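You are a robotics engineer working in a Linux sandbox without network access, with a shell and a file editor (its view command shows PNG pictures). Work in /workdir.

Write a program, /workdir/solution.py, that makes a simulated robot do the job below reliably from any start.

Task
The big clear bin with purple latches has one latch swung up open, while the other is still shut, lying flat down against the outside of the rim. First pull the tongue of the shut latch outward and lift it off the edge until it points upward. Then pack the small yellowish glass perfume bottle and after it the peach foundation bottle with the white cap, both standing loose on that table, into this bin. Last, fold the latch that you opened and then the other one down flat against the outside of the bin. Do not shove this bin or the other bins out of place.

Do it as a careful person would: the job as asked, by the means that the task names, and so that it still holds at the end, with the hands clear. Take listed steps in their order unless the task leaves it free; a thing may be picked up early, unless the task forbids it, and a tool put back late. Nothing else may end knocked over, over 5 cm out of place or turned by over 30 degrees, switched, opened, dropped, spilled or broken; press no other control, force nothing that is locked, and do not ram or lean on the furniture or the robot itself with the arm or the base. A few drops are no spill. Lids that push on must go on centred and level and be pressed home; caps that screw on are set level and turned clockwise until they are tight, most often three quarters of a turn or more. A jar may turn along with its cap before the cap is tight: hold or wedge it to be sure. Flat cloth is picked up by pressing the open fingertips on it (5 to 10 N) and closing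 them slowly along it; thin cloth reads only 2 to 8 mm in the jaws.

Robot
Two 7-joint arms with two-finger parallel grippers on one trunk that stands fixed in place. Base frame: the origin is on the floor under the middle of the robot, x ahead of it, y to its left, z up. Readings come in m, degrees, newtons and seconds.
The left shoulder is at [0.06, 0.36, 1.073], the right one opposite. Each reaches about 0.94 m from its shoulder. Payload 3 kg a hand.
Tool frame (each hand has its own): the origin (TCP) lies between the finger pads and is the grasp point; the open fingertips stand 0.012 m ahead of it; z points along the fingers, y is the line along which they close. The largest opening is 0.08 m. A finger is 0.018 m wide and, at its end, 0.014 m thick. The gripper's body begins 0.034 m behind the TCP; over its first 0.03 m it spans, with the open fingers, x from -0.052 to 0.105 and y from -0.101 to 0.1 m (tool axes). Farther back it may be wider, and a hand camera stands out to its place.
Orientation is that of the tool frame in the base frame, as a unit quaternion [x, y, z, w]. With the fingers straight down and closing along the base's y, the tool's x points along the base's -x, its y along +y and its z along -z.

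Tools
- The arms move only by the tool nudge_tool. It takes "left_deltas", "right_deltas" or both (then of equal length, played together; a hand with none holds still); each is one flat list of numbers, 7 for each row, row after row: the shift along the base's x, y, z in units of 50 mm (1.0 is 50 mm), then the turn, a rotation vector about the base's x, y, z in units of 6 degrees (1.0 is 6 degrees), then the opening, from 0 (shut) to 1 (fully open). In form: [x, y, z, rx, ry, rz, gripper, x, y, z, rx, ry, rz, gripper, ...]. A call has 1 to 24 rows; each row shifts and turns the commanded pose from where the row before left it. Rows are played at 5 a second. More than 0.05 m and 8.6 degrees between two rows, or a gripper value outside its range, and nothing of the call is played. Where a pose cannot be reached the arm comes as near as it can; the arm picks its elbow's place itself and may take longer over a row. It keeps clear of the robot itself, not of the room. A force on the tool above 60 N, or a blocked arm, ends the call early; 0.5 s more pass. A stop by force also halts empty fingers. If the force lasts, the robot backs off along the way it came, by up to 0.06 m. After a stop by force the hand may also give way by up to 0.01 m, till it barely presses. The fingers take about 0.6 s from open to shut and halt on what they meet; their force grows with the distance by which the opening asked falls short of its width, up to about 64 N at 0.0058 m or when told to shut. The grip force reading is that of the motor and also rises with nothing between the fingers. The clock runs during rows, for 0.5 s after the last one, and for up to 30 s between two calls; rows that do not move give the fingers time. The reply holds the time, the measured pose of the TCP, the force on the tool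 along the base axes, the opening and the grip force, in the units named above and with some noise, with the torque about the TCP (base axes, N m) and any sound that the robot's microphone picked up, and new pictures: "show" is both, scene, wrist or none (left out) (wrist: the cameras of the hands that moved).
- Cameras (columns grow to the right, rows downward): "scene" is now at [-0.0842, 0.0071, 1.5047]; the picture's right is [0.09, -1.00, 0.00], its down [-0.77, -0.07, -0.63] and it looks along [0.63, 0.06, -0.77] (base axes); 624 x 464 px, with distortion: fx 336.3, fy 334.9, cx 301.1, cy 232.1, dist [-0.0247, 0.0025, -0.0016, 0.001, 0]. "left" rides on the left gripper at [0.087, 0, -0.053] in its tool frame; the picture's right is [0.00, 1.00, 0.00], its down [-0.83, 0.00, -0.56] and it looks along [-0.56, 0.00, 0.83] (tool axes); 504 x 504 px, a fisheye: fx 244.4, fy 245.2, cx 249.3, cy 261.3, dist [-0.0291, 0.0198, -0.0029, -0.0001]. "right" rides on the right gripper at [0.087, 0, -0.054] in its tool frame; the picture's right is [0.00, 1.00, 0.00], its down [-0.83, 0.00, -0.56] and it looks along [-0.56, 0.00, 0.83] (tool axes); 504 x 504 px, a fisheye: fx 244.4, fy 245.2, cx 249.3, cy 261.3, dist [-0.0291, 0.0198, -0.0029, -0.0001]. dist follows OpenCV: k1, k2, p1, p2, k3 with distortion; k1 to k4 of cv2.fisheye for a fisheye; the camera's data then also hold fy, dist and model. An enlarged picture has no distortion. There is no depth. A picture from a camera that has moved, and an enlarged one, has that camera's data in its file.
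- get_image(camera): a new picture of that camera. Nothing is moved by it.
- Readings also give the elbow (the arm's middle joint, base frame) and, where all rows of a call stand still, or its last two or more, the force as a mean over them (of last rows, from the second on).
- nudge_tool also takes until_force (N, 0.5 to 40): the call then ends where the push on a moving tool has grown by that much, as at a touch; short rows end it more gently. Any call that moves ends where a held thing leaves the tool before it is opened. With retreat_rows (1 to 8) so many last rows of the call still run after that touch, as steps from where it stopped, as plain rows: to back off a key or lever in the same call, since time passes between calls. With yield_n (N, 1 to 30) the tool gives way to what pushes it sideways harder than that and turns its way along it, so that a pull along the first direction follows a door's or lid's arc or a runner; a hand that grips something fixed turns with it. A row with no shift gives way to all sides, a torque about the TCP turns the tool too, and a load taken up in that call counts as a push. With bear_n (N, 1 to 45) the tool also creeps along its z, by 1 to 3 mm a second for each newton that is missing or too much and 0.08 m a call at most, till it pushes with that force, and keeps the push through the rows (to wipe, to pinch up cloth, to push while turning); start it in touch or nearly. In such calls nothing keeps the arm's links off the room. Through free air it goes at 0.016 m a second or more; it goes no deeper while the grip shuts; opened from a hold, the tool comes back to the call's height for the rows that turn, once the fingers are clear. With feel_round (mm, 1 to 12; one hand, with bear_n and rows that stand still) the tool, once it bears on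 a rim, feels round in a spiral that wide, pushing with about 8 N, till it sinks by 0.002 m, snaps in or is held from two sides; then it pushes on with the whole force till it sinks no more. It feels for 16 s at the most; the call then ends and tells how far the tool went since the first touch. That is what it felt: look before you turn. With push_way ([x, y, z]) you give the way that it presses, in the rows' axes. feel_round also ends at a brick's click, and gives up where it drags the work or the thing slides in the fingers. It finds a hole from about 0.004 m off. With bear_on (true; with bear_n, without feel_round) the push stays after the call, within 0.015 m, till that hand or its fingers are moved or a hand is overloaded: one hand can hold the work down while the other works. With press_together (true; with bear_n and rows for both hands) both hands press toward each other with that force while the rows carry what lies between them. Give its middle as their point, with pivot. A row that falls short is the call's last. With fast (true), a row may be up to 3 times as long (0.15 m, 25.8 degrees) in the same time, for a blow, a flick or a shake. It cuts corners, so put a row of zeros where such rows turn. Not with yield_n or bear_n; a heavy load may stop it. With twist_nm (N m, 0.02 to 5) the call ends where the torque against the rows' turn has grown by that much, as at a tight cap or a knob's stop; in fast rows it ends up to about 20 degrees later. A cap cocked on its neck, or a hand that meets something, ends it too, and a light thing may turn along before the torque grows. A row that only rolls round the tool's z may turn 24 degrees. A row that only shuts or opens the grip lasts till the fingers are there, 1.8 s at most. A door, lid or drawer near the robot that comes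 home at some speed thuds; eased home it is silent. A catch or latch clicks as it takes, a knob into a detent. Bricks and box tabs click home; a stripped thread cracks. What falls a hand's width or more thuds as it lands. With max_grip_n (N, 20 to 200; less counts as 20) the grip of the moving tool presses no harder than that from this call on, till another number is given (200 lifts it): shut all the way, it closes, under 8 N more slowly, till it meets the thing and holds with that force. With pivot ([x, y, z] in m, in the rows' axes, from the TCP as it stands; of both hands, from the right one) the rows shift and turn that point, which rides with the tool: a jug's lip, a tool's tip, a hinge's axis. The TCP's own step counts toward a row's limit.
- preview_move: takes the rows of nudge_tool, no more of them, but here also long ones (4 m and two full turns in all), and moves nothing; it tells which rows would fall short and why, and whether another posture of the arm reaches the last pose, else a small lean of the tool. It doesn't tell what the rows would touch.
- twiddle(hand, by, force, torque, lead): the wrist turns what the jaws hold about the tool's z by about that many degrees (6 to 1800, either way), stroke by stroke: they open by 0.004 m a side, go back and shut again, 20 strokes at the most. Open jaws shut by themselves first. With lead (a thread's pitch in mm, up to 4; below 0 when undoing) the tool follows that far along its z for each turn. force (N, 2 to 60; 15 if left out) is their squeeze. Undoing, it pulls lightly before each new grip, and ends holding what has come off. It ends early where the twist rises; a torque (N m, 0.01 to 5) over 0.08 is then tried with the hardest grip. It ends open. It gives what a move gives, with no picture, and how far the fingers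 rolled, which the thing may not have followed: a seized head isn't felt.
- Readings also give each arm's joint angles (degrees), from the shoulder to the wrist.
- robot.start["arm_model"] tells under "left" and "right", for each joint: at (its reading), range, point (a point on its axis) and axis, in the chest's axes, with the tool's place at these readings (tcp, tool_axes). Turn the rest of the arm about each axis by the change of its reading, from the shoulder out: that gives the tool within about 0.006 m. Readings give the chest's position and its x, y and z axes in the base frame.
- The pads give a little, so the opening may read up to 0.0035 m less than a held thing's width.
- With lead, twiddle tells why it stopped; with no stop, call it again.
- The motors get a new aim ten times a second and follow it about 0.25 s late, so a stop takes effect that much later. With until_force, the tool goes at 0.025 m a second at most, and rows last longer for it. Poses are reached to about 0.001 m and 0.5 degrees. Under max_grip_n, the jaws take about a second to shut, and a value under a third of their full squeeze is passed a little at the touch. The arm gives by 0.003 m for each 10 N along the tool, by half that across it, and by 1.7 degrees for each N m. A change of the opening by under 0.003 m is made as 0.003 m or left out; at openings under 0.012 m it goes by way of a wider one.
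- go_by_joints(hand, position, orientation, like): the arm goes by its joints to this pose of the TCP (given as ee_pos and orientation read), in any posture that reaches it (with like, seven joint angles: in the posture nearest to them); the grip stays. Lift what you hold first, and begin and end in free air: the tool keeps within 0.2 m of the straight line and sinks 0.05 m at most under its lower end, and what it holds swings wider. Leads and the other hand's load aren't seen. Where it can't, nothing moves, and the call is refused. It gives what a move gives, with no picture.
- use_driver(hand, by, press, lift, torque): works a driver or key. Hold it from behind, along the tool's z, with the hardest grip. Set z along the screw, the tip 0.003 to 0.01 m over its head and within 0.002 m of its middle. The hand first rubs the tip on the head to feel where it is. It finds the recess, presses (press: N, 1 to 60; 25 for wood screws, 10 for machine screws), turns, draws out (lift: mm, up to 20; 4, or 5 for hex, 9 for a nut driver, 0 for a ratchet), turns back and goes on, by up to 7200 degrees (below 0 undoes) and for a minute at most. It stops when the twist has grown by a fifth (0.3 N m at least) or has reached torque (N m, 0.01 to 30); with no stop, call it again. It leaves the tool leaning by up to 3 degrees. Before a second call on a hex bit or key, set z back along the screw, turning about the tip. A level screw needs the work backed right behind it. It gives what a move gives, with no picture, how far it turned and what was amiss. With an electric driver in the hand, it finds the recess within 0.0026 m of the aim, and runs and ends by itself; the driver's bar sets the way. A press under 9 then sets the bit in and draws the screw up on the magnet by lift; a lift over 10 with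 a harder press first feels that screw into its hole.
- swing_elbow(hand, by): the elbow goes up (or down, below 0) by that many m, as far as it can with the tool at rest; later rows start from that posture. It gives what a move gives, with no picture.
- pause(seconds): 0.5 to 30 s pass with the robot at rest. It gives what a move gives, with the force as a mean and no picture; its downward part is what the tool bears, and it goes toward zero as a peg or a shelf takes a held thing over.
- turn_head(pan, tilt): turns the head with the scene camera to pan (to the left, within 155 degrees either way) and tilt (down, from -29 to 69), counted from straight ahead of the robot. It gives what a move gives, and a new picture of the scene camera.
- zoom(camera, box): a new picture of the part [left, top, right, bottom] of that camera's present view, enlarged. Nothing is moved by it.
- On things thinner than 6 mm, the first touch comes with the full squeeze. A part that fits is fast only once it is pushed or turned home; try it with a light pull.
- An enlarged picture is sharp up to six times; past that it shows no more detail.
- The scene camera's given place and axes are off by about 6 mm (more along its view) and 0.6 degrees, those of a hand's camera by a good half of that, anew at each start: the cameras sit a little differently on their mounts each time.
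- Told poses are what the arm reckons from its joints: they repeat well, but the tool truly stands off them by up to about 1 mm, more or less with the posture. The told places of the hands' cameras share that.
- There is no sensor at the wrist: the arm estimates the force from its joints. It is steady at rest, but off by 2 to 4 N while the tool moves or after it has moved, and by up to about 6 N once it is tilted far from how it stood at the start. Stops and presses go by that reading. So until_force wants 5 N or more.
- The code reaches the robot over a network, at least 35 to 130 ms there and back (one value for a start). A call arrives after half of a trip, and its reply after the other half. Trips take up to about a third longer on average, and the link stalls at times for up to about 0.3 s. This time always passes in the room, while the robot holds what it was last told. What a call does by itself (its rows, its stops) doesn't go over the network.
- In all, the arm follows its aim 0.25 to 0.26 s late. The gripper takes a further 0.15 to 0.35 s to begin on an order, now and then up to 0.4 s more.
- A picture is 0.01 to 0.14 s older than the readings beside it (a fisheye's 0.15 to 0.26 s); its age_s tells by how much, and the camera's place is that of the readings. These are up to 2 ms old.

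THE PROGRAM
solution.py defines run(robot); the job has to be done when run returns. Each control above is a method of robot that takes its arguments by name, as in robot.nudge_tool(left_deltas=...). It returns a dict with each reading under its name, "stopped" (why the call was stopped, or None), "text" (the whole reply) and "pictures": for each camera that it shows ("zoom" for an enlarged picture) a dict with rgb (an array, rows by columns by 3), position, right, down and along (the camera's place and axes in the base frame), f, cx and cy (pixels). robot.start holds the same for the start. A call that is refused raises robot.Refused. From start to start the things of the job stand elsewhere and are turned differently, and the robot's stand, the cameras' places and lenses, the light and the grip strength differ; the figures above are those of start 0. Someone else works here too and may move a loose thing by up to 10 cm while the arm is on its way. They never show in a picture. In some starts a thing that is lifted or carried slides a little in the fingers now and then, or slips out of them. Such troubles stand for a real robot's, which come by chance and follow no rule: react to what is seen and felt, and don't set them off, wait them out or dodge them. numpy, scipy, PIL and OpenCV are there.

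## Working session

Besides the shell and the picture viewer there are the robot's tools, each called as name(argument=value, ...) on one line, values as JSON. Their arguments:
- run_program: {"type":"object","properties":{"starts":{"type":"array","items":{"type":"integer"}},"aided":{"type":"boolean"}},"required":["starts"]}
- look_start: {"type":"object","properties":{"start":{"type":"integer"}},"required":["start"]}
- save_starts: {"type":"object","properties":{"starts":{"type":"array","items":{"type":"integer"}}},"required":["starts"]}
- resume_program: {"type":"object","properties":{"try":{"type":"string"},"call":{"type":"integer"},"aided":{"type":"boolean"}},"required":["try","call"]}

Start 0 reads:
t: 0.0
left_ee_pos: [0.5356, 0.2161, 1.1341]
left_orientation: [0.0, 1.0, 0.0, -0.001]
left_force: [0.0, 0.0, 0.0]
left_ft_torque: [0.0, 0.0, 0.0]
left_width: 0.08
left_grip_force: 0.1
left_joint angles: [10.2, -11.1, 6.2, 121.6, 1.2, 69.5, 15.9]
left_elbow: [0.0781, 0.3477, 1.3991]
right_ee_pos: [0.4892, -0.2793, 1.1743]
right_orientation: [0.0, 1.0, 0.0, 0.0]
right_force: [0.0, 0.0, 0.0]
right_ft_torque: [0.0, 0.0, 0.0]
right_width: 0.08
right_grip_force: 0.1
right_joint angles: [5.5, -22.4, 4.4, 126.7, 1.7, 75.7, 9.2]
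right_elbow: [0.0152, -0.3579, 1.3962]
chest position: [0.0001, 0.0, 1.0731]
chest axes: [[1.0, 0.0, 0.0], [0.0, 1.0, 0.0], [0.0, 0.0, 1.0]]
head pan, tilt: [5.1, 50.7]
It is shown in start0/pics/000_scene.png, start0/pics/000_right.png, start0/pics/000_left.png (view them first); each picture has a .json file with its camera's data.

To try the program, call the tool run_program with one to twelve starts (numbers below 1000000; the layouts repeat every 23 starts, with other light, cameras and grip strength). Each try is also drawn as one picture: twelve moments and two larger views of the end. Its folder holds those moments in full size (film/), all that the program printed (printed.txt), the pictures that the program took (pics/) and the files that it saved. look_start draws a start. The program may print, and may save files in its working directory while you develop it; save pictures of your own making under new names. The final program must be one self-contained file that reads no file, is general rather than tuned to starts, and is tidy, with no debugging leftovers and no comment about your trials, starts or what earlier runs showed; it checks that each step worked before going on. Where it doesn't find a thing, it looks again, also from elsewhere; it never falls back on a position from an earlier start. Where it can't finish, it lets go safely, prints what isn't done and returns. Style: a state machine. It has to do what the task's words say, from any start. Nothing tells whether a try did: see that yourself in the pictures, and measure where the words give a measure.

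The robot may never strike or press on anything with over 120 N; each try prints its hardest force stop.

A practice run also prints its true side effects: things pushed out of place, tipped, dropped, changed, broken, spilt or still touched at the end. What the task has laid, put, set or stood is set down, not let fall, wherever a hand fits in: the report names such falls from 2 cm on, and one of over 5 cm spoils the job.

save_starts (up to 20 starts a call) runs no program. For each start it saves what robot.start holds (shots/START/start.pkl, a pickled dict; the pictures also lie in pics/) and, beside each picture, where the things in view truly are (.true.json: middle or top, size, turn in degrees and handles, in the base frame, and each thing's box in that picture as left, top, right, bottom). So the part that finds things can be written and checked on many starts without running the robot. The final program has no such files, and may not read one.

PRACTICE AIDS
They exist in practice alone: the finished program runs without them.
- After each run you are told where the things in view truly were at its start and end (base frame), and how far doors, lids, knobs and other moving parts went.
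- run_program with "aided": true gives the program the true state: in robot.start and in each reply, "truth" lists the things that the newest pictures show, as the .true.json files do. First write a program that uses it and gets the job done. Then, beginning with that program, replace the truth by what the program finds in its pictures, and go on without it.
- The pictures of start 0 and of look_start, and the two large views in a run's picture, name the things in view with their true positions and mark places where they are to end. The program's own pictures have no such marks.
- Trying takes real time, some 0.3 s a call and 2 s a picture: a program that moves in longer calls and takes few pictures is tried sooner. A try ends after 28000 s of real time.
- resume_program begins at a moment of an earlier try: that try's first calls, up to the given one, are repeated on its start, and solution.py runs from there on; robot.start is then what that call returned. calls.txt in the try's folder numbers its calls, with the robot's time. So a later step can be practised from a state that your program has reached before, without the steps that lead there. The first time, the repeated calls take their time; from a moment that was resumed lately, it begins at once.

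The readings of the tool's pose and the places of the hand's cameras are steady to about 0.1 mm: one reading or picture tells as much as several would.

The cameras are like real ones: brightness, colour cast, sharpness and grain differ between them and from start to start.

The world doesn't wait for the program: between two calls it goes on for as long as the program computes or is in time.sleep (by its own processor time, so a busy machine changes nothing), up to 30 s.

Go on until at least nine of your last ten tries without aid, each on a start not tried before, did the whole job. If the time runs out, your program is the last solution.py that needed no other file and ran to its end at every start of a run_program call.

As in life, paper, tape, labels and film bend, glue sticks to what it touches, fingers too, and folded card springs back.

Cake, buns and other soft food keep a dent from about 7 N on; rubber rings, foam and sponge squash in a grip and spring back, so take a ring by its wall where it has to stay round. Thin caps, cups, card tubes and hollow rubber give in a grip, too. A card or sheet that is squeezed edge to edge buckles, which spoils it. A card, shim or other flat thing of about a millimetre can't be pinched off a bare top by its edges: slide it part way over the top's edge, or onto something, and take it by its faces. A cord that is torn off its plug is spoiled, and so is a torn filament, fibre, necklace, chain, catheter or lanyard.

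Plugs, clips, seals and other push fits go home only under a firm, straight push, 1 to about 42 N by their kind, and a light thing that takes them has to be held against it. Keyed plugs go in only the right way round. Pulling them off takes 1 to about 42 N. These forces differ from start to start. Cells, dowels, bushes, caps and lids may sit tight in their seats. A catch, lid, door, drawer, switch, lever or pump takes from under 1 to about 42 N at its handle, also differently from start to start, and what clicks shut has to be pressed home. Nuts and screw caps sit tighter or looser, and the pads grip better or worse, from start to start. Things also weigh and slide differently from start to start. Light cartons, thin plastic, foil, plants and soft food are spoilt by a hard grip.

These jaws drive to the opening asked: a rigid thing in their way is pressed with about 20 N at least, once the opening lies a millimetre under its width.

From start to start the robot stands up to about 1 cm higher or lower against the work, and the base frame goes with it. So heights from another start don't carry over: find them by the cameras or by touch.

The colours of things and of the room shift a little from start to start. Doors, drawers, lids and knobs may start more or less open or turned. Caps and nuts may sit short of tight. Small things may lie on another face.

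```bash
cd /workdir; ls -laR . | head -50; cat start0/pics/*.json; nproc; free -g; python3 -c "import cv2, numpy, scipy; print(cv2.__version__, numpy.__version__, scipy.__version__)"; pip list 2>/dev/null
```

```text
.:
total 16
drwxr-xr-x  4 agent agent 4096 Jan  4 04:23 .
drwxr-xr-x 22 root  root  4096 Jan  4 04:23 ..
drwxr-xr-x  2 agent agent 4096 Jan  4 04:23 pics
drwxr-xr-x  3 agent agent 4096 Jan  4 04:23 start0

./pics:
total 8
drwxr-xr-x 2 agent agent 4096 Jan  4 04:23 .
drwxr-xr-x 4 agent agent 4096 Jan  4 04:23 ..

./start0:
total 12
drwxr-xr-x 3 agent agent 4096 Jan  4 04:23 .
drwxr-xr-x 4 agent agent 4096 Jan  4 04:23 ..
drwxr-xr-x 2 agent agent 4096 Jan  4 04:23 pics

./start0/pics:
total 1256
drwxr-xr-x 2 agent agent   4096 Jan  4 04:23 .
drwxr-xr-x 3 agent agent   4096 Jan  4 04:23 ..
-rw-r--r-- 1 agent agent    269 Jan  1  1970 000_left.json
-rw-r--r-- 1 agent agent 431383 Jan  1  1970 000_left.png
-rw-r--r-- 1 agent agent    276 Jan  1  1970 000_right.json
-rw-r--r-- 1 agent agent 369818 Jan  1  1970 000_right.png
-rw-r--r-- 1 agent agent    275 Jan  1  1970 000_scene.json
-rw-r--r-- 1 agent agent 458003 Jan  1  1970 000_scene.png
{"position": [0.449, 0.2161, 1.1882], "right": [0.0, 1.0, 0.0012], "down": [0.8276, -0.0006, 0.5613], "along": [0.5613, 0.0009, -0.8276], "f": 244.4, "cx": 249.3, "cy": 261.3, "fy": 245.2, "dist": [-0.0291, 0.0198, -0.0029, -0.0001], "model": "fisheye", "age_s": 0.254}{"position": [0.4011, -0.2796, 1.2286], "right": [-0.0001, 1.0, -0.0004], "down": [0.8268, 0.0002, 0.5625], "along": [0.5625, -0.0002, -0.8268], "f": 244.4, "cx": 249.3, "cy": 261.3, "fy": 245.2, "dist": [-0.0291, 0.0198, -0.0029, -0.0001], "model": "fisheye", "age_s": 0.185}{"position": [-0.0842, 0.0071, 1.5047], "right": [0.0891, -0.996, 0.0], "down": [-0.7708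, -0.069, -0.6334], "along": [0.6309, 0.0564, -0.7738], "f": 336.3, "cx": 301.1, "cy": 232.1, "fy": 334.9, "dist": [-0.0247, 0.0025, -0.0016, 0.001, 0], "model": "radial", "age_s": 0.088}2
               total        used        free      shared  buff/cache   available
Mem:               3           0           3           0           0           3
Swap:              0           0           0
4.12.0 2.3.5 1.16.1
```

View /workdir/start0/pics/000_scene.png

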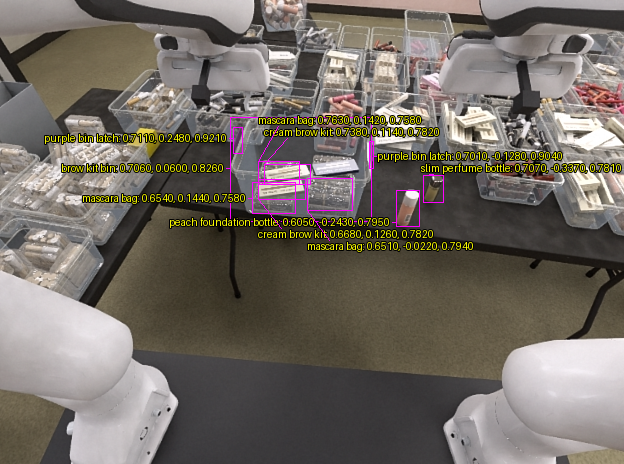

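View /workdir/start0/pics/000_right.png

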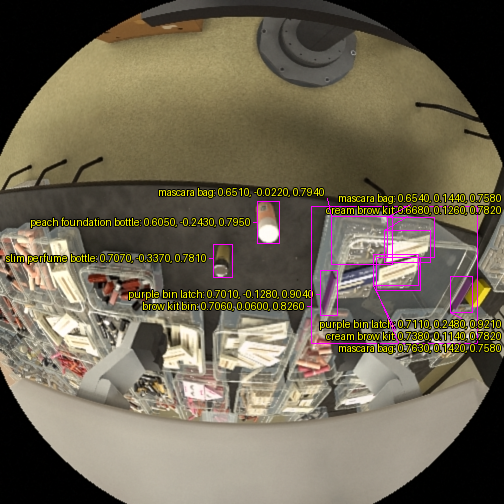

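View /workdir/start0/pics/000_left.png

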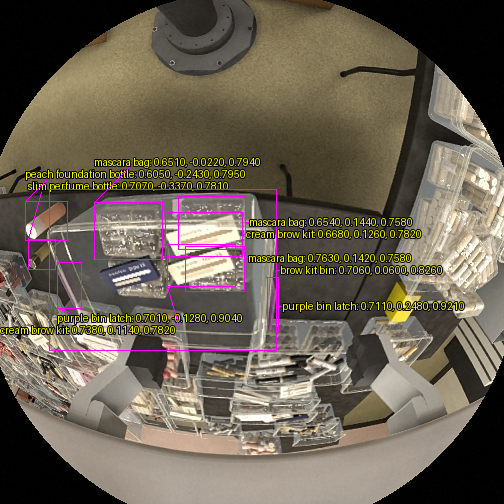

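save_starts(starts=[0,1,2,3,4,5,6,7,8,9,10,11,12,13,14,15,16,17,18,19])

```text
shots/0: start.pkl, pics/000_scene.true.json, pics/000_right.true.json, pics/000_left.true.json
shots/1: start.pkl, pics/000_scene.true.json, pics/000_right.true.json, pics/000_left.true.json
shots/2: start.pkl, pics/000_scene.true.json, pics/000_right.true.json, pics/000_left.true.json
shots/3: start.pkl, pics/000_scene.true.json, pics/000_right.true.json, pics/000_left.true.json
shots/4: start.pkl, pics/000_scene.true.json, pics/000_right.true.json, pics/000_left.true.json
shots/5: start.pkl, pics/000_scene.true.json, pics/000_right.true.json, pics/000_left.true.json
shots/6: start.pkl, pics/000_scene.true.json, pics/000_right.true.json, pics/000_left.true.json
shots/7: start.pkl, pics/000_scene.true.json, pics/000_right.true.json, pics/000_left.true.json
shots/8: start.pkl, pics/000_scene.true.json, pics/000_right.true.json, pics/000_left.true.json
shots/9: start.pkl, pics/000_scene.true.json, pics/000_right.true.json, pics/000_left.true.json
shots/10: start.pkl, pics/000_scene.true.json, pics/000_right.true.json, pics/000_left.true.json
shots/11: start.pkl, pics/000_scene.true.json, pics/000_right.true.json, pics/000_left.true.json
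shots/12: start.pkl, pics/000_scene.true.json, pics/000_right.true.json, pics/000_left.true.json
shots/13: start.pkl, pics/000_scene.true.json, pics/000_right.true.json, pics/000_left.true.json
shots/14: start.pkl, pics/000_scene.true.json, pics/000_right.true.json, pics/000_left.true.json
shots/15: start.pkl, pics/000_scene.true.json, pics/000_right.true.json, pics/000_left.true.json
shots/16: start.pkl, pics/000_scene.true.json, pics/000_right.true.json, pics/000_left.true.json
shots/17: start.pkl, pics/000_scene.true.json, pics/000_right.true.json, pics/000_left.true.json
shots/18: start.pkl, pics/000_scene.true.json, pics/000_right.true.json, pics/000_left.true.json
shots/19: start.pkl, pics/000_scene.true.json, pics/000_right.true.json, pics/000_left.true.json
```

```bash
cd /workdir; ls; ls shots/0 shots/0/pics; cat shots/0/pics/*scene*.true.json
```

```text
pics
shots
start0
shots/0:
pics
start.pkl

shots/0/pics:
000_left.json
000_left.png
000_left.true.json
000_right.json
000_right.png
000_right.true.json
000_scene.json
000_scene.png
000_scene.true.json
{"time_s": 0.0, "things": [{"name": "purple bin latch", "centre": [0.701, -0.128, 0.904], "handles": [[0.701, -0.128, 0.893]], "moves": "turns", "axis": [-1.0, 0.03, 0.0], "pivot": [0.701, -0.128, 0.913], "now": 0.0, "shut_open": [0.0, 180.0], "box": [369, 141, 373, 168]}, {"name": "slim perfume bottle", "centre": [0.707, -0.337, 0.781], "size": [0.037, 0.037, 0.09], "yaw": 60.0, "tilt": 0, "foot_top_z": [0.736, 0.826], "box": [423, 175, 443, 202]}, {"name": "brow kit bin", "centre": [0.706, 0.06, 0.826], "size": [0.257, 0.37, 0.18], "yaw": -1.0, "tilt": 0, "foot_top_z": [0.736, 0.916], "box": [230, 117, 371, 221]}, {"name": "peach foundation bottle", "centre": [0.605, -0.243, 0.795], "size": [0.035, 0.035, 0.118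], "yaw": 77.0, "tilt": 0, "foot_top_z": [0.736, 0.854], "box": [396, 190, 419, 226]}, {"name": "purple bin latch", "centre": [0.711, 0.248, 0.921], "handles": [[0.711, 0.248, 0.933]], "moves": "turns", "axis": [1.0, -0.03, 0.0], "pivot": [0.711, 0.248, 0.913], "now": 180.0, "shut_open": [0.0, 180.0], "box": [233, 127, 242, 153]}, {"name": "cream brow kit", "centre": [0.668, 0.126, 0.782], "size": [0.135, 0.052, 0.012], "yaw": 106.0, "tilt": 0, "foot_top_z": [0.776, 0.788], "box": [258, 179, 305, 199]}, {"name": "mascara bag", "centre": [0.654, 0.144, 0.758], "size": [0.124, 0.096, 0.036], "yaw": 89.0, "tilt": 0, "foot_top_z": [0.74, 0.776], "box": [252, 182, 295, 213]}, {"name": "cream brow kit", "centre": [0.738, 0.114, 0.782], "size": [0.135, 0.052, 0.012], "yaw": 110.0, "tilt": 0, "foot_top_z": [0.776, 0.788], "box": [264, 164, 310, 184]}, {"name": "mascara bag", "centre": [0.651, -0.022, 0.794], "size": [0.124, 0.096, 0.036], "yaw": 85.0, "tilt": 0, "foot_top_z": [0.776, 0.812], "box": [307, 178, 352, 210]}, {"name": "mascara bag", "centre": [0.763, 0.142, 0.758], "size": [0.124, 0.096, 0.036], "yaw": 89.0, "tilt": 0, "foot_top_z": [0.74, 0.776], "box": [258, 161, 299, 184]}]}
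```

save_starts(starts=[20,21,22,23,24,25])

```text
shots/20: start.pkl, pics/000_scene.true.json, pics/000_right.true.json, pics/000_left.true.json
shots/21: start.pkl, pics/000_scene.true.json, pics/000_right.true.json, pics/000_left.true.json
shots/22: start.pkl, pics/000_scene.true.json, pics/000_right.true.json, pics/000_left.true.json
shots/23: start.pkl, pics/000_scene.true.json, pics/000_right.true.json, pics/000_left.true.json
shots/24: start.pkl, pics/000_scene.true.json, pics/000_right.true.json, pics/000_left.true.json
shots/25: start.pkl, pics/000_scene.true.json, pics/000_right.true.json, pics/000_left.true.json
```

```bash
cd /workdir; cat > tr.py <<'E'
import json,pickle,glob,sys
for s in range(26):
    T={}
    for c in ['scene','left','right']:
        try: d=json.load(open(f'shots/{s}/pics/000_{c}.true.json'))
        except: continue
        for t in d['things']: T[(t['name'],tuple(t['centre']))]=t
    st=pickle.load(open(f'shots/{s}/start.pkl','rb'))
    print('==',s, st['left_ee_pos'],st['right_ee_pos'],st.get('head pan, tilt'))
    for k in sorted(T):
        t=T[k]
        if 'latch' in k[0]: print('  ',k[0],t['pivot'],t['now'],t['axis'],t['handles'],t['centre'])
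        elif 'bottle' in k[0] or 'bin' in k[0]: print('  ',k[0],t['centre'],t['size'],t['yaw'],t['foot_top_z'])
E
python3 tr.py; python3 -c "
import pickle
s=pickle.load(open('/workdir/shots/0/start.pkl','rb'))
for k,v in s.items():
    if k!='pictures': print(k,v)
for k,v in s['pictures'].items(): print(k,{a:(b if a!='rgb' else b.shape) for a,b in v.items()})
"
```

```text
== 0 [0.5356, 0.2161, 1.1341] [0.4892, -0.2793, 1.1743] [5.1, 50.7]
   brow kit bin [0.706, 0.06, 0.826] [0.257, 0.37, 0.18] -1.0 [0.736, 0.916]
   peach foundation bottle [0.605, -0.243, 0.795] [0.035, 0.035, 0.118] 77.0 [0.736, 0.854]
   purple bin latch [0.701, -0.128, 0.913] 0.0 [-1.0, 0.03, 0.0] [[0.701, -0.128, 0.893]] [0.701, -0.128, 0.904]
   purple bin latch [0.711, 0.248, 0.913] 180.0 [1.0, -0.03, 0.0] [[0.711, 0.248, 0.933]] [0.711, 0.248, 0.921]
   slim perfume bottle [0.707, -0.337, 0.781] [0.037, 0.037, 0.09] 60.0 [0.736, 0.826]
== 1 [0.4895, 0.298, 1.2427] [0.6674, -0.1266, 1.154] [12.7, 50.3]
   brow kit bin [0.707, 0.259, 0.839] [0.257, 0.37, 0.18] 4.0 [0.749, 0.929]
   peach foundation bottle [0.599, -0.31, 0.808] [0.035, 0.035, 0.118] 139.0 [0.749, 0.867]
   purple bin latch [0.693, 0.446, 0.926] 180.0 [1.0, 0.07, 0.0] [[0.693, 0.446, 0.946]] [0.693, 0.446, 0.934]
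   purple bin latch [0.72, 0.071, 0.926] 0.0 [-1.0, -0.07, 0.0] [[0.72, 0.071, 0.906]] [0.72, 0.071, 0.918]
   slim perfume bottle [0.638, 0.015, 0.794] [0.037, 0.037, 0.09] -141.0 [0.749, 0.839]
== 2 [0.5474, -0.044, 1.1943] [0.352, -0.5358, 1.1885] [-38.8, 44.6]
   brow kit bin [0.645, -0.305, 0.839] [0.257, 0.37, 0.18] -50.0 [0.749, 0.929]
   peach foundation bottle [0.252, -0.696, 0.808] [0.035, 0.035, 0.118] -75.0 [0.749, 0.867]
   purple bin latch [0.502, -0.426, 0.926] 0.0 [-0.65, 0.76, 0.0] [[0.502, -0.426, 0.906]] [0.502, -0.426, 0.917]
   purple bin latch [0.789, -0.184, 0.926] 180.0 [0.65, -0.76, 0.0] [[0.789, -0.184, 0.946]] [0.789, -0.184, 0.934]
   slim perfume bottle [0.391, -0.733, 0.794] [0.037, 0.037, 0.09] -149.0 [0.749, 0.839]
== 3 [0.4554, 0.3229, 1.2287] [0.5867, -0.1069, 1.15] [12.2, 51.0]
   brow kit bin [0.719, 0.291, 0.823] [0.257, 0.37, 0.18] 0.0 [0.733, 0.913]
   peach foundation bottle [0.648, -0.33, 0.792] [0.035, 0.035, 0.118] -46.0 [0.733, 0.851]
   purple bin latch [0.719, 0.103, 0.91] 0.0 [-1.0, 0.0, 0.0] [[0.719, 0.103, 0.89]] [0.719, 0.103, 0.901]
   purple bin latch [0.72, 0.479, 0.91] 180.0 [1.0, 0.0, 0.0] [[0.72, 0.479, 0.93]] [0.72, 0.479, 0.918]
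   slim perfume bottle [0.655, -0.178, 0.778] [0.037, 0.037, 0.09] -2.0 [0.733, 0.823]
== 4 [0.5224, 0.4503, 1.1837] [0.4826, -0.0483, 1.205] [20.0, 36.9]
   brow kit bin [0.685, 0.298, 0.822] [0.257, 0.37, 0.18] 6.0 [0.732, 0.912]
   peach foundation bottle [0.775, -0.224, 0.791] [0.035, 0.035, 0.118] 75.0 [0.732, 0.85]
   purple bin latch [0.665, 0.485, 0.909] 180.0 [0.99, 0.11, 0.0] [[0.665, 0.485, 0.929]] [0.665, 0.485, 0.917]
   purple bin latch [0.706, 0.111, 0.909] 0.0 [-0.99, -0.11, 0.0] [[0.706, 0.111, 0.889]] [0.706, 0.111, 0.9]
   slim perfume bottle [0.725, -0.099, 0.777] [0.037, 0.037, 0.09] -75.0 [0.732, 0.822]
== 5 [0.4978, 0.3609, 1.1634] [0.4844, -0.0216, 1.1818] [15.4, 38.1]
   brow kit bin [0.71, 0.313, 0.831] [0.257, 0.37, 0.18] 5.0 [0.741, 0.921]
   peach foundation bottle [0.833, -0.167, 0.8] [0.035, 0.035, 0.118] 17.0 [0.741, 0.859]
   purple bin latch [0.694, 0.5, 0.918] 180.0 [1.0, 0.08, 0.0] [[0.694, 0.5, 0.938]] [0.694, 0.5, 0.927]
   purple bin latch [0.726, 0.125, 0.918] 0.0 [-1.0, -0.08, 0.0] [[0.726, 0.125, 0.898]] [0.726, 0.125, 0.91]
   slim perfume bottle [0.792, -0.26, 0.786] [0.037, 0.037, 0.09] -115.0 [0.741, 0.831]
== 6 [0.5392, 0.3997, 1.1764] [0.4171, -0.5802, 1.1779] [9.5, 53.7]
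   brow kit bin [0.711, 0.23, 0.823] [0.257, 0.37, 0.18] -3.0 [0.733, 0.913]
   peach foundation bottle [0.545, -0.097, 0.792] [0.035, 0.035, 0.118] -14.0 [0.733, 0.851]
   purple bin latch [0.702, 0.042, 0.91] 0.0 [-1.0, 0.05, 0.0] [[0.702, 0.042, 0.89]] [0.702, 0.042, 0.902]
   purple bin latch [0.72, 0.418, 0.91] 180.0 [1.0, -0.05, 0.0] [[0.72, 0.418, 0.93]] [0.72, 0.418, 0.919]
   slim perfume bottle [0.564, -0.287, 0.778] [0.037, 0.037, 0.09] -63.0 [0.733, 0.823]
== 7 [0.439, 0.4767, 1.227] [0.5583, -0.035, 1.2353] [4.2, 36.2]
   brow kit bin [0.671, 0.355, 0.826] [0.257, 0.37, 0.18] 5.0 [0.736, 0.916]
   peach foundation bottle [0.652, -0.246, 0.795] [0.035, 0.035, 0.118] 114.0 [0.736, 0.854]
   purple bin latch [0.654, 0.543, 0.913] 180.0 [1.0, 0.09, 0.0] [[0.654, 0.543, 0.933]] [0.654, 0.543, 0.922]
   purple bin latch [0.689, 0.168, 0.913] 0.0 [-1.0, -0.09, 0.0] [[0.689, 0.168, 0.893]] [0.689, 0.168, 0.905]
   slim perfume bottle [0.75, -0.004, 0.781] [0.037, 0.037, 0.09] -151.0 [0.736, 0.826]
== 8 [0.5285, 0.4089, 1.2221] [0.5537, -0.1137, 1.2201] [6.1, 36.8]
   brow kit bin [0.652, 0.292, 0.828] [0.257, 0.37, 0.18] 17.0 [0.738, 0.918]
   peach foundation bottle [0.74, -0.066, 0.797] [0.035, 0.035, 0.118] 122.0 [0.738, 0.856]
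   purple bin latch [0.597, 0.471, 0.915] 180.0 [0.96, 0.29, 0.0] [[0.597, 0.471, 0.935]] [0.597, 0.471, 0.923]
   purple bin latch [0.708, 0.112, 0.915] 0.0 [-0.96, -0.29, 0.0] [[0.708, 0.112, 0.895]] [0.708, 0.112, 0.906]
   slim perfume bottle [0.602, -0.368, 0.783] [0.037, 0.037, 0.09] 113.0 [0.738, 0.828]
== 9 [0.4834, 0.4156, 1.2087] [0.4845, -0.0239, 1.2113] [12.3, 42.5]
   brow kit bin [0.694, 0.3, 0.84] [0.257, 0.37, 0.18] -4.0 [0.75, 0.93]
   peach foundation bottle [0.669, -0.122, 0.809] [0.035, 0.035, 0.118] -54.0 [0.75, 0.868]
   purple bin latch [0.681, 0.113, 0.927] 0.0 [-1.0, 0.07, 0.0] [[0.681, 0.113, 0.907]] [0.681, 0.113, 0.918]
   purple bin latch [0.708, 0.488, 0.927] 180.0 [1.0, -0.07, 0.0] [[0.708, 0.488, 0.947]] [0.708, 0.488, 0.935]
   slim perfume bottle [0.733, -0.344, 0.795] [0.037, 0.037, 0.09] 109.0 [0.75, 0.84]
== 10 [0.468, 0.2806, 1.1693] [0.6189, -0.1312, 1.2231] [-2.5, 49.1]
   brow kit bin [0.636, 0.208, 0.82] [0.257, 0.37, 0.18] 2.0 [0.73, 0.91]
   peach foundation bottle [0.587, -0.37, 0.789] [0.035, 0.035, 0.118] -44.0 [0.73, 0.848]
   purple bin latch [0.63, 0.396, 0.907] 180.0 [1.0, 0.03, 0.0] [[0.63, 0.396, 0.927]] [0.63, 0.396, 0.916]
   purple bin latch [0.642, 0.02, 0.907] 0.0 [-1.0, -0.03, 0.0] [[0.642, 0.02, 0.887]] [0.642, 0.02, 0.899]
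   slim perfume bottle [0.709, -0.191, 0.775] [0.037, 0.037, 0.09] -105.0 [0.73, 0.82]
== 11 [0.4739, 0.2888, 1.1519] [0.5955, -0.2046, 1.1457] [6.2, 35.8]
   brow kit bin [0.724, 0.218, 0.831] [0.257, 0.37, 0.18] -4.0 [0.741, 0.921]
   peach foundation bottle [0.764, -0.116, 0.8] [0.035, 0.035, 0.118] -82.0 [0.741, 0.859]
   purple bin latch [0.712, 0.031, 0.918] 0.0 [-1.0, 0.07, 0.0] [[0.712, 0.031, 0.898]] [0.712, 0.031, 0.91]
   purple bin latch [0.737, 0.406, 0.918] 180.0 [1.0, -0.07, 0.0] [[0.737, 0.406, 0.938]] [0.737, 0.406, 0.927]
   slim perfume bottle [0.631, -0.377, 0.786] [0.037, 0.037, 0.09] -175.0 [0.741, 0.831]
== 12 [0.5852, 0.3081, 1.1514] [0.501, -0.2363, 1.15] [-2.3, 48.1]
   brow kit bin [0.768, 0.187, 0.837] [0.257, 0.37, 0.18] -4.0 [0.747, 0.927]
   peach foundation bottle [0.719, -0.408, 0.806] [0.035, 0.035, 0.118] -81.0 [0.747, 0.865]
   purple bin latch [0.757, 0.0, 0.924] 0.0 [-1.0, 0.06, 0.0] [[0.757, 0.0, 0.904]] [0.757, 0.0, 0.915]
   purple bin latch [0.78, 0.375, 0.924] 180.0 [1.0, -0.06, 0.0] [[0.78, 0.375, 0.944]] [0.78, 0.375, 0.932]
   slim perfume bottle [0.621, -0.497, 0.792] [0.037, 0.037, 0.09] 75.0 [0.747, 0.837]
== 13 [0.4647, 0.4138, 1.2089] [0.5588, -0.036, 1.2332] [5.2, 43.3]
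   brow kit bin [0.674, 0.286, 0.838] [0.257, 0.37, 0.18] 5.0 [0.748, 0.928]
   peach foundation bottle [0.547, -0.059, 0.807] [0.035, 0.035, 0.118] 6.0 [0.748, 0.866]
   purple bin latch [0.657, 0.474, 0.925] 180.0 [1.0, 0.09, 0.0] [[0.657, 0.474, 0.945]] [0.657, 0.474, 0.933]
   purple bin latch [0.691, 0.099, 0.925] 0.0 [-1.0, -0.09, 0.0] [[0.691, 0.099, 0.905]] [0.691, 0.099, 0.916]
   slim perfume bottle [0.718, 0.002, 0.793] [0.037, 0.037, 0.09] 134.0 [0.748, 0.838]
== 14 [0.585, 0.3837, 1.1816] [0.6175, -0.0873, 1.21] [1.4, 32.2]
   brow kit bin [0.704, 0.256, 0.827] [0.257, 0.37, 0.18] 1.0 [0.737, 0.917]
   peach foundation bottle [0.71, -0.231, 0.796] [0.035, 0.035, 0.118] 167.0 [0.737, 0.855]
   purple bin latch [0.702, 0.444, 0.914] 180.0 [1.0, 0.01, 0.0] [[0.702, 0.444, 0.934]] [0.702, 0.444, 0.923]
   purple bin latch [0.706, 0.068, 0.914] 0.0 [-1.0, -0.01, 0.0] [[0.706, 0.068, 0.894]] [0.706, 0.068, 0.906]
   slim perfume bottle [0.672, -0.474, 0.782] [0.037, 0.037, 0.09] 1.0 [0.737, 0.827]
== 15 [0.4702, 0.2709, 1.2009] [0.6541, -0.232, 1.2195] [-3.9, 39.1]
   brow kit bin [0.67, 0.201, 0.832] [0.257, 0.37, 0.18] -5.0 [0.742, 0.922]
   peach foundation bottle [0.765, -0.323, 0.801] [0.035, 0.035, 0.118] -171.0 [0.742, 0.86]
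   purple bin latch [0.654, 0.014, 0.919] 0.0 [-1.0, 0.08, 0.0] [[0.654, 0.014, 0.899]] [0.654, 0.014, 0.911]
   purple bin latch [0.685, 0.389, 0.919] 180.0 [1.0, -0.08, 0.0] [[0.685, 0.389, 0.939]] [0.685, 0.389, 0.928]
   slim perfume bottle [0.564, -0.407, 0.787] [0.037, 0.037, 0.09] -80.0 [0.742, 0.832]
== 16 [0.5096, 0.4603, 1.133] [0.5518, -0.0576, 1.1427] [18.3, 40.7]
   brow kit bin [0.682, 0.322, 0.831] [0.257, 0.37, 0.18] 3.0 [0.741, 0.921]
   peach foundation bottle [0.562, -0.211, 0.8] [0.035, 0.035, 0.118] 1.0 [0.741, 0.859]
   purple bin latch [0.671, 0.509, 0.918] 180.0 [1.0, 0.06, 0.0] [[0.671, 0.509, 0.938]] [0.671, 0.509, 0.926]
   purple bin latch [0.693, 0.134, 0.918] 0.0 [-1.0, -0.06, 0.0] [[0.693, 0.134, 0.898]] [0.693, 0.134, 0.909]
   slim perfume bottle [0.61, -0.303, 0.786] [0.037, 0.037, 0.09] 156.0 [0.741, 0.831]
== 17 [0.5603, 0.3507, 1.2117] [0.5524, -0.1229, 1.1642] [-3.6, 52.2]
   brow kit bin [0.735, 0.268, 0.827] [0.257, 0.37, 0.18] -2.0 [0.737, 0.917]
   peach foundation bottle [0.645, -0.298, 0.796] [0.035, 0.035, 0.118] 135.0 [0.737, 0.855]
   purple bin latch [0.728, 0.08, 0.914] 0.0 [-1.0, 0.04, 0.0] [[0.728, 0.08, 0.894]] [0.728, 0.08, 0.906]
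   purple bin latch [0.743, 0.456, 0.914] 180.0 [1.0, -0.04, 0.0] [[0.743, 0.456, 0.934]] [0.743, 0.456, 0.923]
   slim perfume bottle [0.648, -0.033, 0.782] [0.037, 0.037, 0.09] -28.0 [0.737, 0.827]
== 18 [0.5127, 0.4165, 1.2048] [0.5811, -0.0982, 1.1901] [0.6, 45.0]
   brow kit bin [0.718, 0.292, 0.836] [0.257, 0.37, 0.18] 1.0 [0.746, 0.926]
   peach foundation bottle [0.671, -0.248, 0.805] [0.035, 0.035, 0.118] 68.0 [0.746, 0.864]
   purple bin latch [0.713, 0.48, 0.923] 180.0 [1.0, 0.03, 0.0] [[0.713, 0.48, 0.943]] [0.713, 0.48, 0.931]
   purple bin latch [0.722, 0.104, 0.923] 0.0 [-1.0, -0.03, 0.0] [[0.722, 0.104, 0.903]] [0.722, 0.104, 0.914]
   slim perfume bottle [0.836, -0.3, 0.791] [0.037, 0.037, 0.09] -16.0 [0.746, 0.836]
== 19 [0.4506, 0.3427, 1.2067] [0.468, -0.1269, 1.2409] [8.7, 45.0]
   brow kit bin [0.668, 0.257, 0.831] [0.257, 0.37, 0.18] -8.0 [0.741, 0.921]
   peach foundation bottle [0.806, -0.096, 0.8] [0.035, 0.035, 0.118] -9.0 [0.741, 0.859]
   purple bin latch [0.64, 0.071, 0.918] 0.0 [-0.99, 0.15, 0.0] [[0.64, 0.071, 0.898]] [0.64, 0.071, 0.909]
   purple bin latch [0.695, 0.443, 0.918] 180.0 [0.99, -0.15, 0.0] [[0.695, 0.443, 0.938]] [0.695, 0.443, 0.926]
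   slim perfume bottle [0.646, -0.31, 0.786] [0.037, 0.037, 0.09] 153.0 [0.741, 0.831]
== 20 [0.4425, 0.2785, 1.2065] [0.4971, -0.1616, 1.2427] [9.6, 39.3]
   brow kit bin [0.7, 0.147, 0.835] [0.257, 0.37, 0.18] -4.0 [0.745, 0.925]
   peach foundation bottle [0.708, -0.252, 0.804] [0.035, 0.035, 0.118] 55.0 [0.745, 0.863]
   purple bin latch [0.685, -0.041, 0.922] 0.0 [-1.0, 0.08, 0.0] [[0.685, -0.041, 0.902]] [0.685, -0.041, 0.913]
   purple bin latch [0.715, 0.334, 0.922] 180.0 [1.0, -0.08, 0.0] [[0.715, 0.334, 0.942]] [0.715, 0.334, 0.93]
   slim perfume bottle [0.779, -0.357, 0.79] [0.037, 0.037, 0.09] -145.0 [0.745, 0.835]
== 21 [0.4291, 0.3203, 1.2421] [0.475, -0.1001, 1.2377] [-1.1, 37.7]
   brow kit bin [0.647, 0.3, 0.84] [0.257, 0.37, 0.18] -4.0 [0.75, 0.93]
   peach foundation bottle [0.537, -0.322, 0.809] [0.035, 0.035, 0.118] 46.0 [0.75, 0.868]
   purple bin latch [0.634, 0.113, 0.927] 0.0 [-1.0, 0.07, 0.0] [[0.634, 0.113, 0.907]] [0.634, 0.113, 0.918]
   purple bin latch [0.66, 0.488, 0.927] 180.0 [1.0, -0.07, 0.0] [[0.66, 0.488, 0.947]] [0.66, 0.488, 0.935]
   slim perfume bottle [0.667, -0.311, 0.795] [0.037, 0.037, 0.09] -68.0 [0.75, 0.84]
== 22 [0.4261, 0.3609, 1.1727] [0.5923, -0.1222, 1.1983] [13.2, 53.2]
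   brow kit bin [0.639, 0.26, 0.836] [0.257, 0.37, 0.18] -11.0 [0.746, 0.926]
   peach foundation bottle [0.652, -0.276, 0.805] [0.035, 0.035, 0.118] -170.0 [0.746, 0.864]
   purple bin latch [0.603, 0.075, 0.923] 0.0 [-0.98, 0.19, 0.0] [[0.603, 0.075, 0.903]] [0.603, 0.075, 0.914]
   purple bin latch [0.674, 0.445, 0.923] 180.0 [0.98, -0.19, 0.0] [[0.674, 0.445, 0.943]] [0.674, 0.445, 0.931]
   slim perfume bottle [0.577, -0.243, 0.791] [0.037, 0.037, 0.09] 6.0 [0.746, 0.836]
== 23 [0.6436, 0.2287, 1.1658] [0.4839, -0.2376, 1.1716] [6.6, 42.7]
   brow kit bin [0.706, 0.06, 0.826] [0.257, 0.37, 0.18] -1.0 [0.736, 0.916]
   peach foundation bottle [0.605, -0.243, 0.795] [0.035, 0.035, 0.118] 77.0 [0.736, 0.854]
   purple bin latch [0.701, -0.127, 0.913] 0.0 [-1.0, 0.02, 0.0] [[0.701, -0.127, 0.893]] [0.701, -0.127, 0.904]
   purple bin latch [0.711, 0.248, 0.913] 180.0 [1.0, -0.02, 0.0] [[0.711, 0.248, 0.933]] [0.711, 0.248, 0.921]
   slim perfume bottle [0.707, -0.337, 0.781] [0.037, 0.037, 0.09] 60.0 [0.736, 0.826]
== 24 [0.4418, 0.2904, 1.1554] [0.585, -0.1329, 1.1549] [6.9, 49.3]
   brow kit bin [0.707, 0.259, 0.839] [0.257, 0.37, 0.18] 4.0 [0.749, 0.929]
   peach foundation bottle [0.599, -0.31, 0.808] [0.035, 0.035, 0.118] 139.0 [0.749, 0.867]
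   purple bin latch [0.693, 0.446, 0.926] 180.0 [1.0, 0.07, 0.0] [[0.693, 0.446, 0.946]] [0.693, 0.446, 0.934]
   purple bin latch [0.72, 0.071, 0.926] 0.0 [-1.0, -0.07, 0.0] [[0.72, 0.071, 0.906]] [0.72, 0.071, 0.918]
   slim perfume bottle [0.638, 0.015, 0.794] [0.037, 0.037, 0.09] -141.0 [0.749, 0.839]
== 25 [0.484, -0.0318, 1.2232] [0.3301, -0.4314, 1.1792] [-28.4, 46.1]
   brow kit bin [0.645, -0.305, 0.839] [0.257, 0.37, 0.18] -50.0 [0.749, 0.929]
   peach foundation bottle [0.252, -0.696, 0.808] [0.035, 0.035, 0.118] -75.0 [0.749, 0.867]
   purple bin latch [0.502, -0.426, 0.926] 0.0 [-0.65, 0.76, 0.0] [[0.502, -0.426, 0.906]] [0.502, -0.426, 0.917]
   purple bin latch [0.789, -0.184, 0.926] 180.0 [0.65, -0.76, 0.0] [[0.789, -0.184, 0.946]] [0.789, -0.184, 0.934]
   slim perfume bottle [0.391, -0.733, 0.794] [0.037, 0.037, 0.09] -149.0 [0.749, 0.839]
stopped None
text t: 0.0
left_ee_pos: [0.5356, 0.2161, 1.1341]
left_orientation: [0.0, 1.0, 0.0, -0.001]
left_force: [0.0, 0.0, 0.0]
left_ft_torque: [0.0, 0.0, 0.0]
left_width: 0.08
left_grip_force: 0.1
left_joint angles: [10.2, -11.1, 6.2, 121.6, 1.2, 69.5, 15.9]
left_elbow: [0.0781, 0.3477, 1.3991]
right_ee_pos: [0.4892, -0.2793, 1.1743]
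right_orientation: [0.0, 1.0, 0.0, 0.0]
right_force: [0.0, 0.0, 0.0]
right_ft_torque: [0.0, 0.0, 0.0]
right_width: 0.08
right_grip_force: 0.1
right_joint angles: [5.5, -22.4, 4.4, 126.7, 1.7, 75.7, 9.2]
right_elbow: [0.0152, -0.3579, 1.3962]
chest position: [0.0001, 0.0, 1.0731]
chest axes: [[1.0, 0.0, 0.0], [0.0, 1.0, 0.0], [0.0, 0.0, 1.0]]
head pan, tilt: [5.1, 50.7]
t 0.0
left_ee_pos [0.5356, 0.2161, 1.1341]
left_orientation [0.0, 1.0, 0.0, -0.001]
left_force [0.0, 0.0, 0.0]
left_ft_torque [0.0, 0.0, 0.0]
left_width 0.08
left_grip_force 0.1
left_joint angles [10.2, -11.1, 6.2, 121.6, 1.2, 69.5, 15.9]
left_elbow [0.0781, 0.3477, 1.3991]
right_ee_pos [0.4892, -0.2793, 1.1743]
right_orientation [0.0, 1.0, 0.0, 0.0]
right_force [0.0, 0.0, 0.0]
right_ft_torque [0.0, 0.0, 0.0]
right_width 0.08
right_grip_force 0.1
right_joint angles [5.5, -22.4, 4.4, 126.7, 1.7, 75.7, 9.2]
right_elbow [0.0152, -0.3579, 1.3962]
chest position [0.0001, 0.0, 1.0731]
chest axes [[1.0, 0.0, 0.0], [0.0, 1.0, 0.0], [0.0, 0.0, 1.0]]
head pan, tilt [5.1, 50.7]
arm_model {'left': {'at': [10.19, -11.07, 6.23, 121.56, 1.25, 69.54, 15.86], 'range': [[-164.0, 164.0], [-99.0, 99.0], [-164.0, 164.0], [6.0, 174.0], [-164.0, 164.0], [-33.0, 179.0], [-209.0, 119.0]], 'point': [[0.06, 0.36, 0.0], [0.06, 0.36, 0.0], [0.0003, 0.3707, 0.3101], [0.0779, 0.3477, 0.3259], [0.4512, 0.2398, 0.2683], [0.4512, 0.2398, 0.2683], [0.5357, 0.2158, 0.1612]], 'axis': [[0.0, 0.0, -1.0], [0.177, 0.9842, 0.0], [0.1889, -0.034, -0.9814], [0.2807, 0.9596, 0.0208], [-0.9007, 0.2559, 0.351], [0.2734, 0.9619, 0.0004], [0.0013, -0.0008, 1.0]], 'slides': [False, False, False, False, False, False, False], 'tcp': [0.5355, 0.2159, 0.0612], 'tool_axes': [[-1.0, 0.0001, 0.0013], [0.0001, 1.0, 0.0008], [-0.0013, 0.0008, -1.0]]}, 'right': {'at':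 [5.51, -22.42, 4.38, 126.69, 1.69, 75.7, 9.15], 'range': [[-164.0, 164.0], [-99.0, 99.0], [-164.0, 164.0], [6.0, 174.0], [-164.0, 164.0], [-33.0, 179.0], [-209.0, 119.0]], 'point': [[0.06, -0.36, 0.0], [0.06, -0.36, 0.0], [-0.06, -0.3716, 0.2921], [0.0151, -0.358, 0.3235], [0.4022, -0.2932, 0.3084], [0.4022, -0.2932, 0.3084], [0.4891, -0.2793, 0.2014]], 'axis': [[0.0, 0.0, 1.0], [-0.0961, 0.9954, 0.0], [-0.3797, -0.0367, 0.9244], [-0.1661, 0.9857, -0.0291], [0.9566, 0.1539, -0.2473], [-0.159, 0.9873, -0.0006], [-0.0002, -0.0007, -1.0]], 'slides': [False, False, False, False, False, False, False], 'tcp': [0.489, -0.2794, 0.1014], 'tool_axes': [[-1.0, 0.0001, 0.0002], [0.0001, 1.0, -0.0007], [-0.0002, -0.0007, -1.0]]}}
scene {'position': array([-0.0842,  0.0071,  1.5047]), 'right': array([ 0.0891, -0.996 ,  0.    ]), 'down': array([-0.7708, -0.069 , -0.6334]), 'along': array([ 0.6309,  0.0564, -0.7738]), 'f': 336.3, 'cx': 301.1, 'cy': 232.1, 'fy': 334.9, 'dist': array([-0.0247,  0.0025, -0.0016,  0.001 ,  0.    ]), 'model': 'radial', 'age_s': 0.088, 'rgb': (464, 624, 3)}
right {'position': array([ 0.4011, -0.2796,  1.2286]), 'right': array([-1.e-04,  1.e+00, -4.e-04]), 'down': array([8.268e-01, 2.000e-04, 5.625e-01]), 'along': array([ 5.625e-01, -2.000e-04, -8.268e-01]), 'f': 244.4, 'cx': 249.3, 'cy': 261.3, 'fy': 245.2, 'dist': array([-0.0291,  0.0198, -0.0029, -0.0001]), 'model': 'fisheye', 'age_s': 0.185, 'rgb': (504, 504, 3)}
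left {'position': array([0.449 , 0.2161, 1.1882]), 'right': array([0.    , 1.    , 0.0012]), 'down': array([ 8.276e-01, -6.000e-04,  5.613e-01]), 'along': array([ 0.5613,  0.0009, -0.8276]), 'f': 244.4, 'cx': 249.3, 'cy': 261.3, 'fy': 245.2, 'dist': array([-0.0291,  0.0198, -0.0029, -0.0001]), 'model': 'fisheye', 'age_s': 0.254, 'rgb': (504, 504, 3)}
```

```bash
cd /workdir; cat > mont.py <<'E'
import sys,cv2,numpy as np
def mont(files,out,cols=3,scale=1.0,labels=None):
    ims=[cv2.imread(f) if isinstance(f,str) else f for f in files]
    h=max(i.shape[0] for i in ims); w=max(i.shape[1] for i in ims)
    rows=(len(ims)+cols-1)//cols
    M=np.zeros((rows*h,cols*w,3),np.uint8)
    for k,i in enumerate(ims):
        i=i.copy()
        lab=labels[k] if labels else (files[k][-28:] if isinstance(files[k],str) else str(k))
        cv2.putText(i,str(lab),(3,14),0,0.45,(0,255,255),1)
        M[k//cols*h:k//cols*h+i.shape[0],k%cols*w:k%cols*w+i.shape[1]]=i
    if scale!=1: M=cv2.resize(M,None,fx=scale,fy=scale,interpolation=cv2.INTER_AREA if scale<1 else cv2.INTER_CUBIC)
    cv2.imwrite(out,M)
if __name__=='__main__':
    mont(sys.argv[4:],sys.argv[1],int(sys.argv[2]),float(sys.argv[3]))
E
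mkdir -p v; python3 mont.py v/a.png 3 1 shots/{0,1,2,3,4,5}/pics/000_scene.png; python3 mont.py v/b.png 3 1 shots/{0,1,2}/pics/000_right.png shots/{0,1,2}/pics/000_left.png
```

```text
(no output)
```

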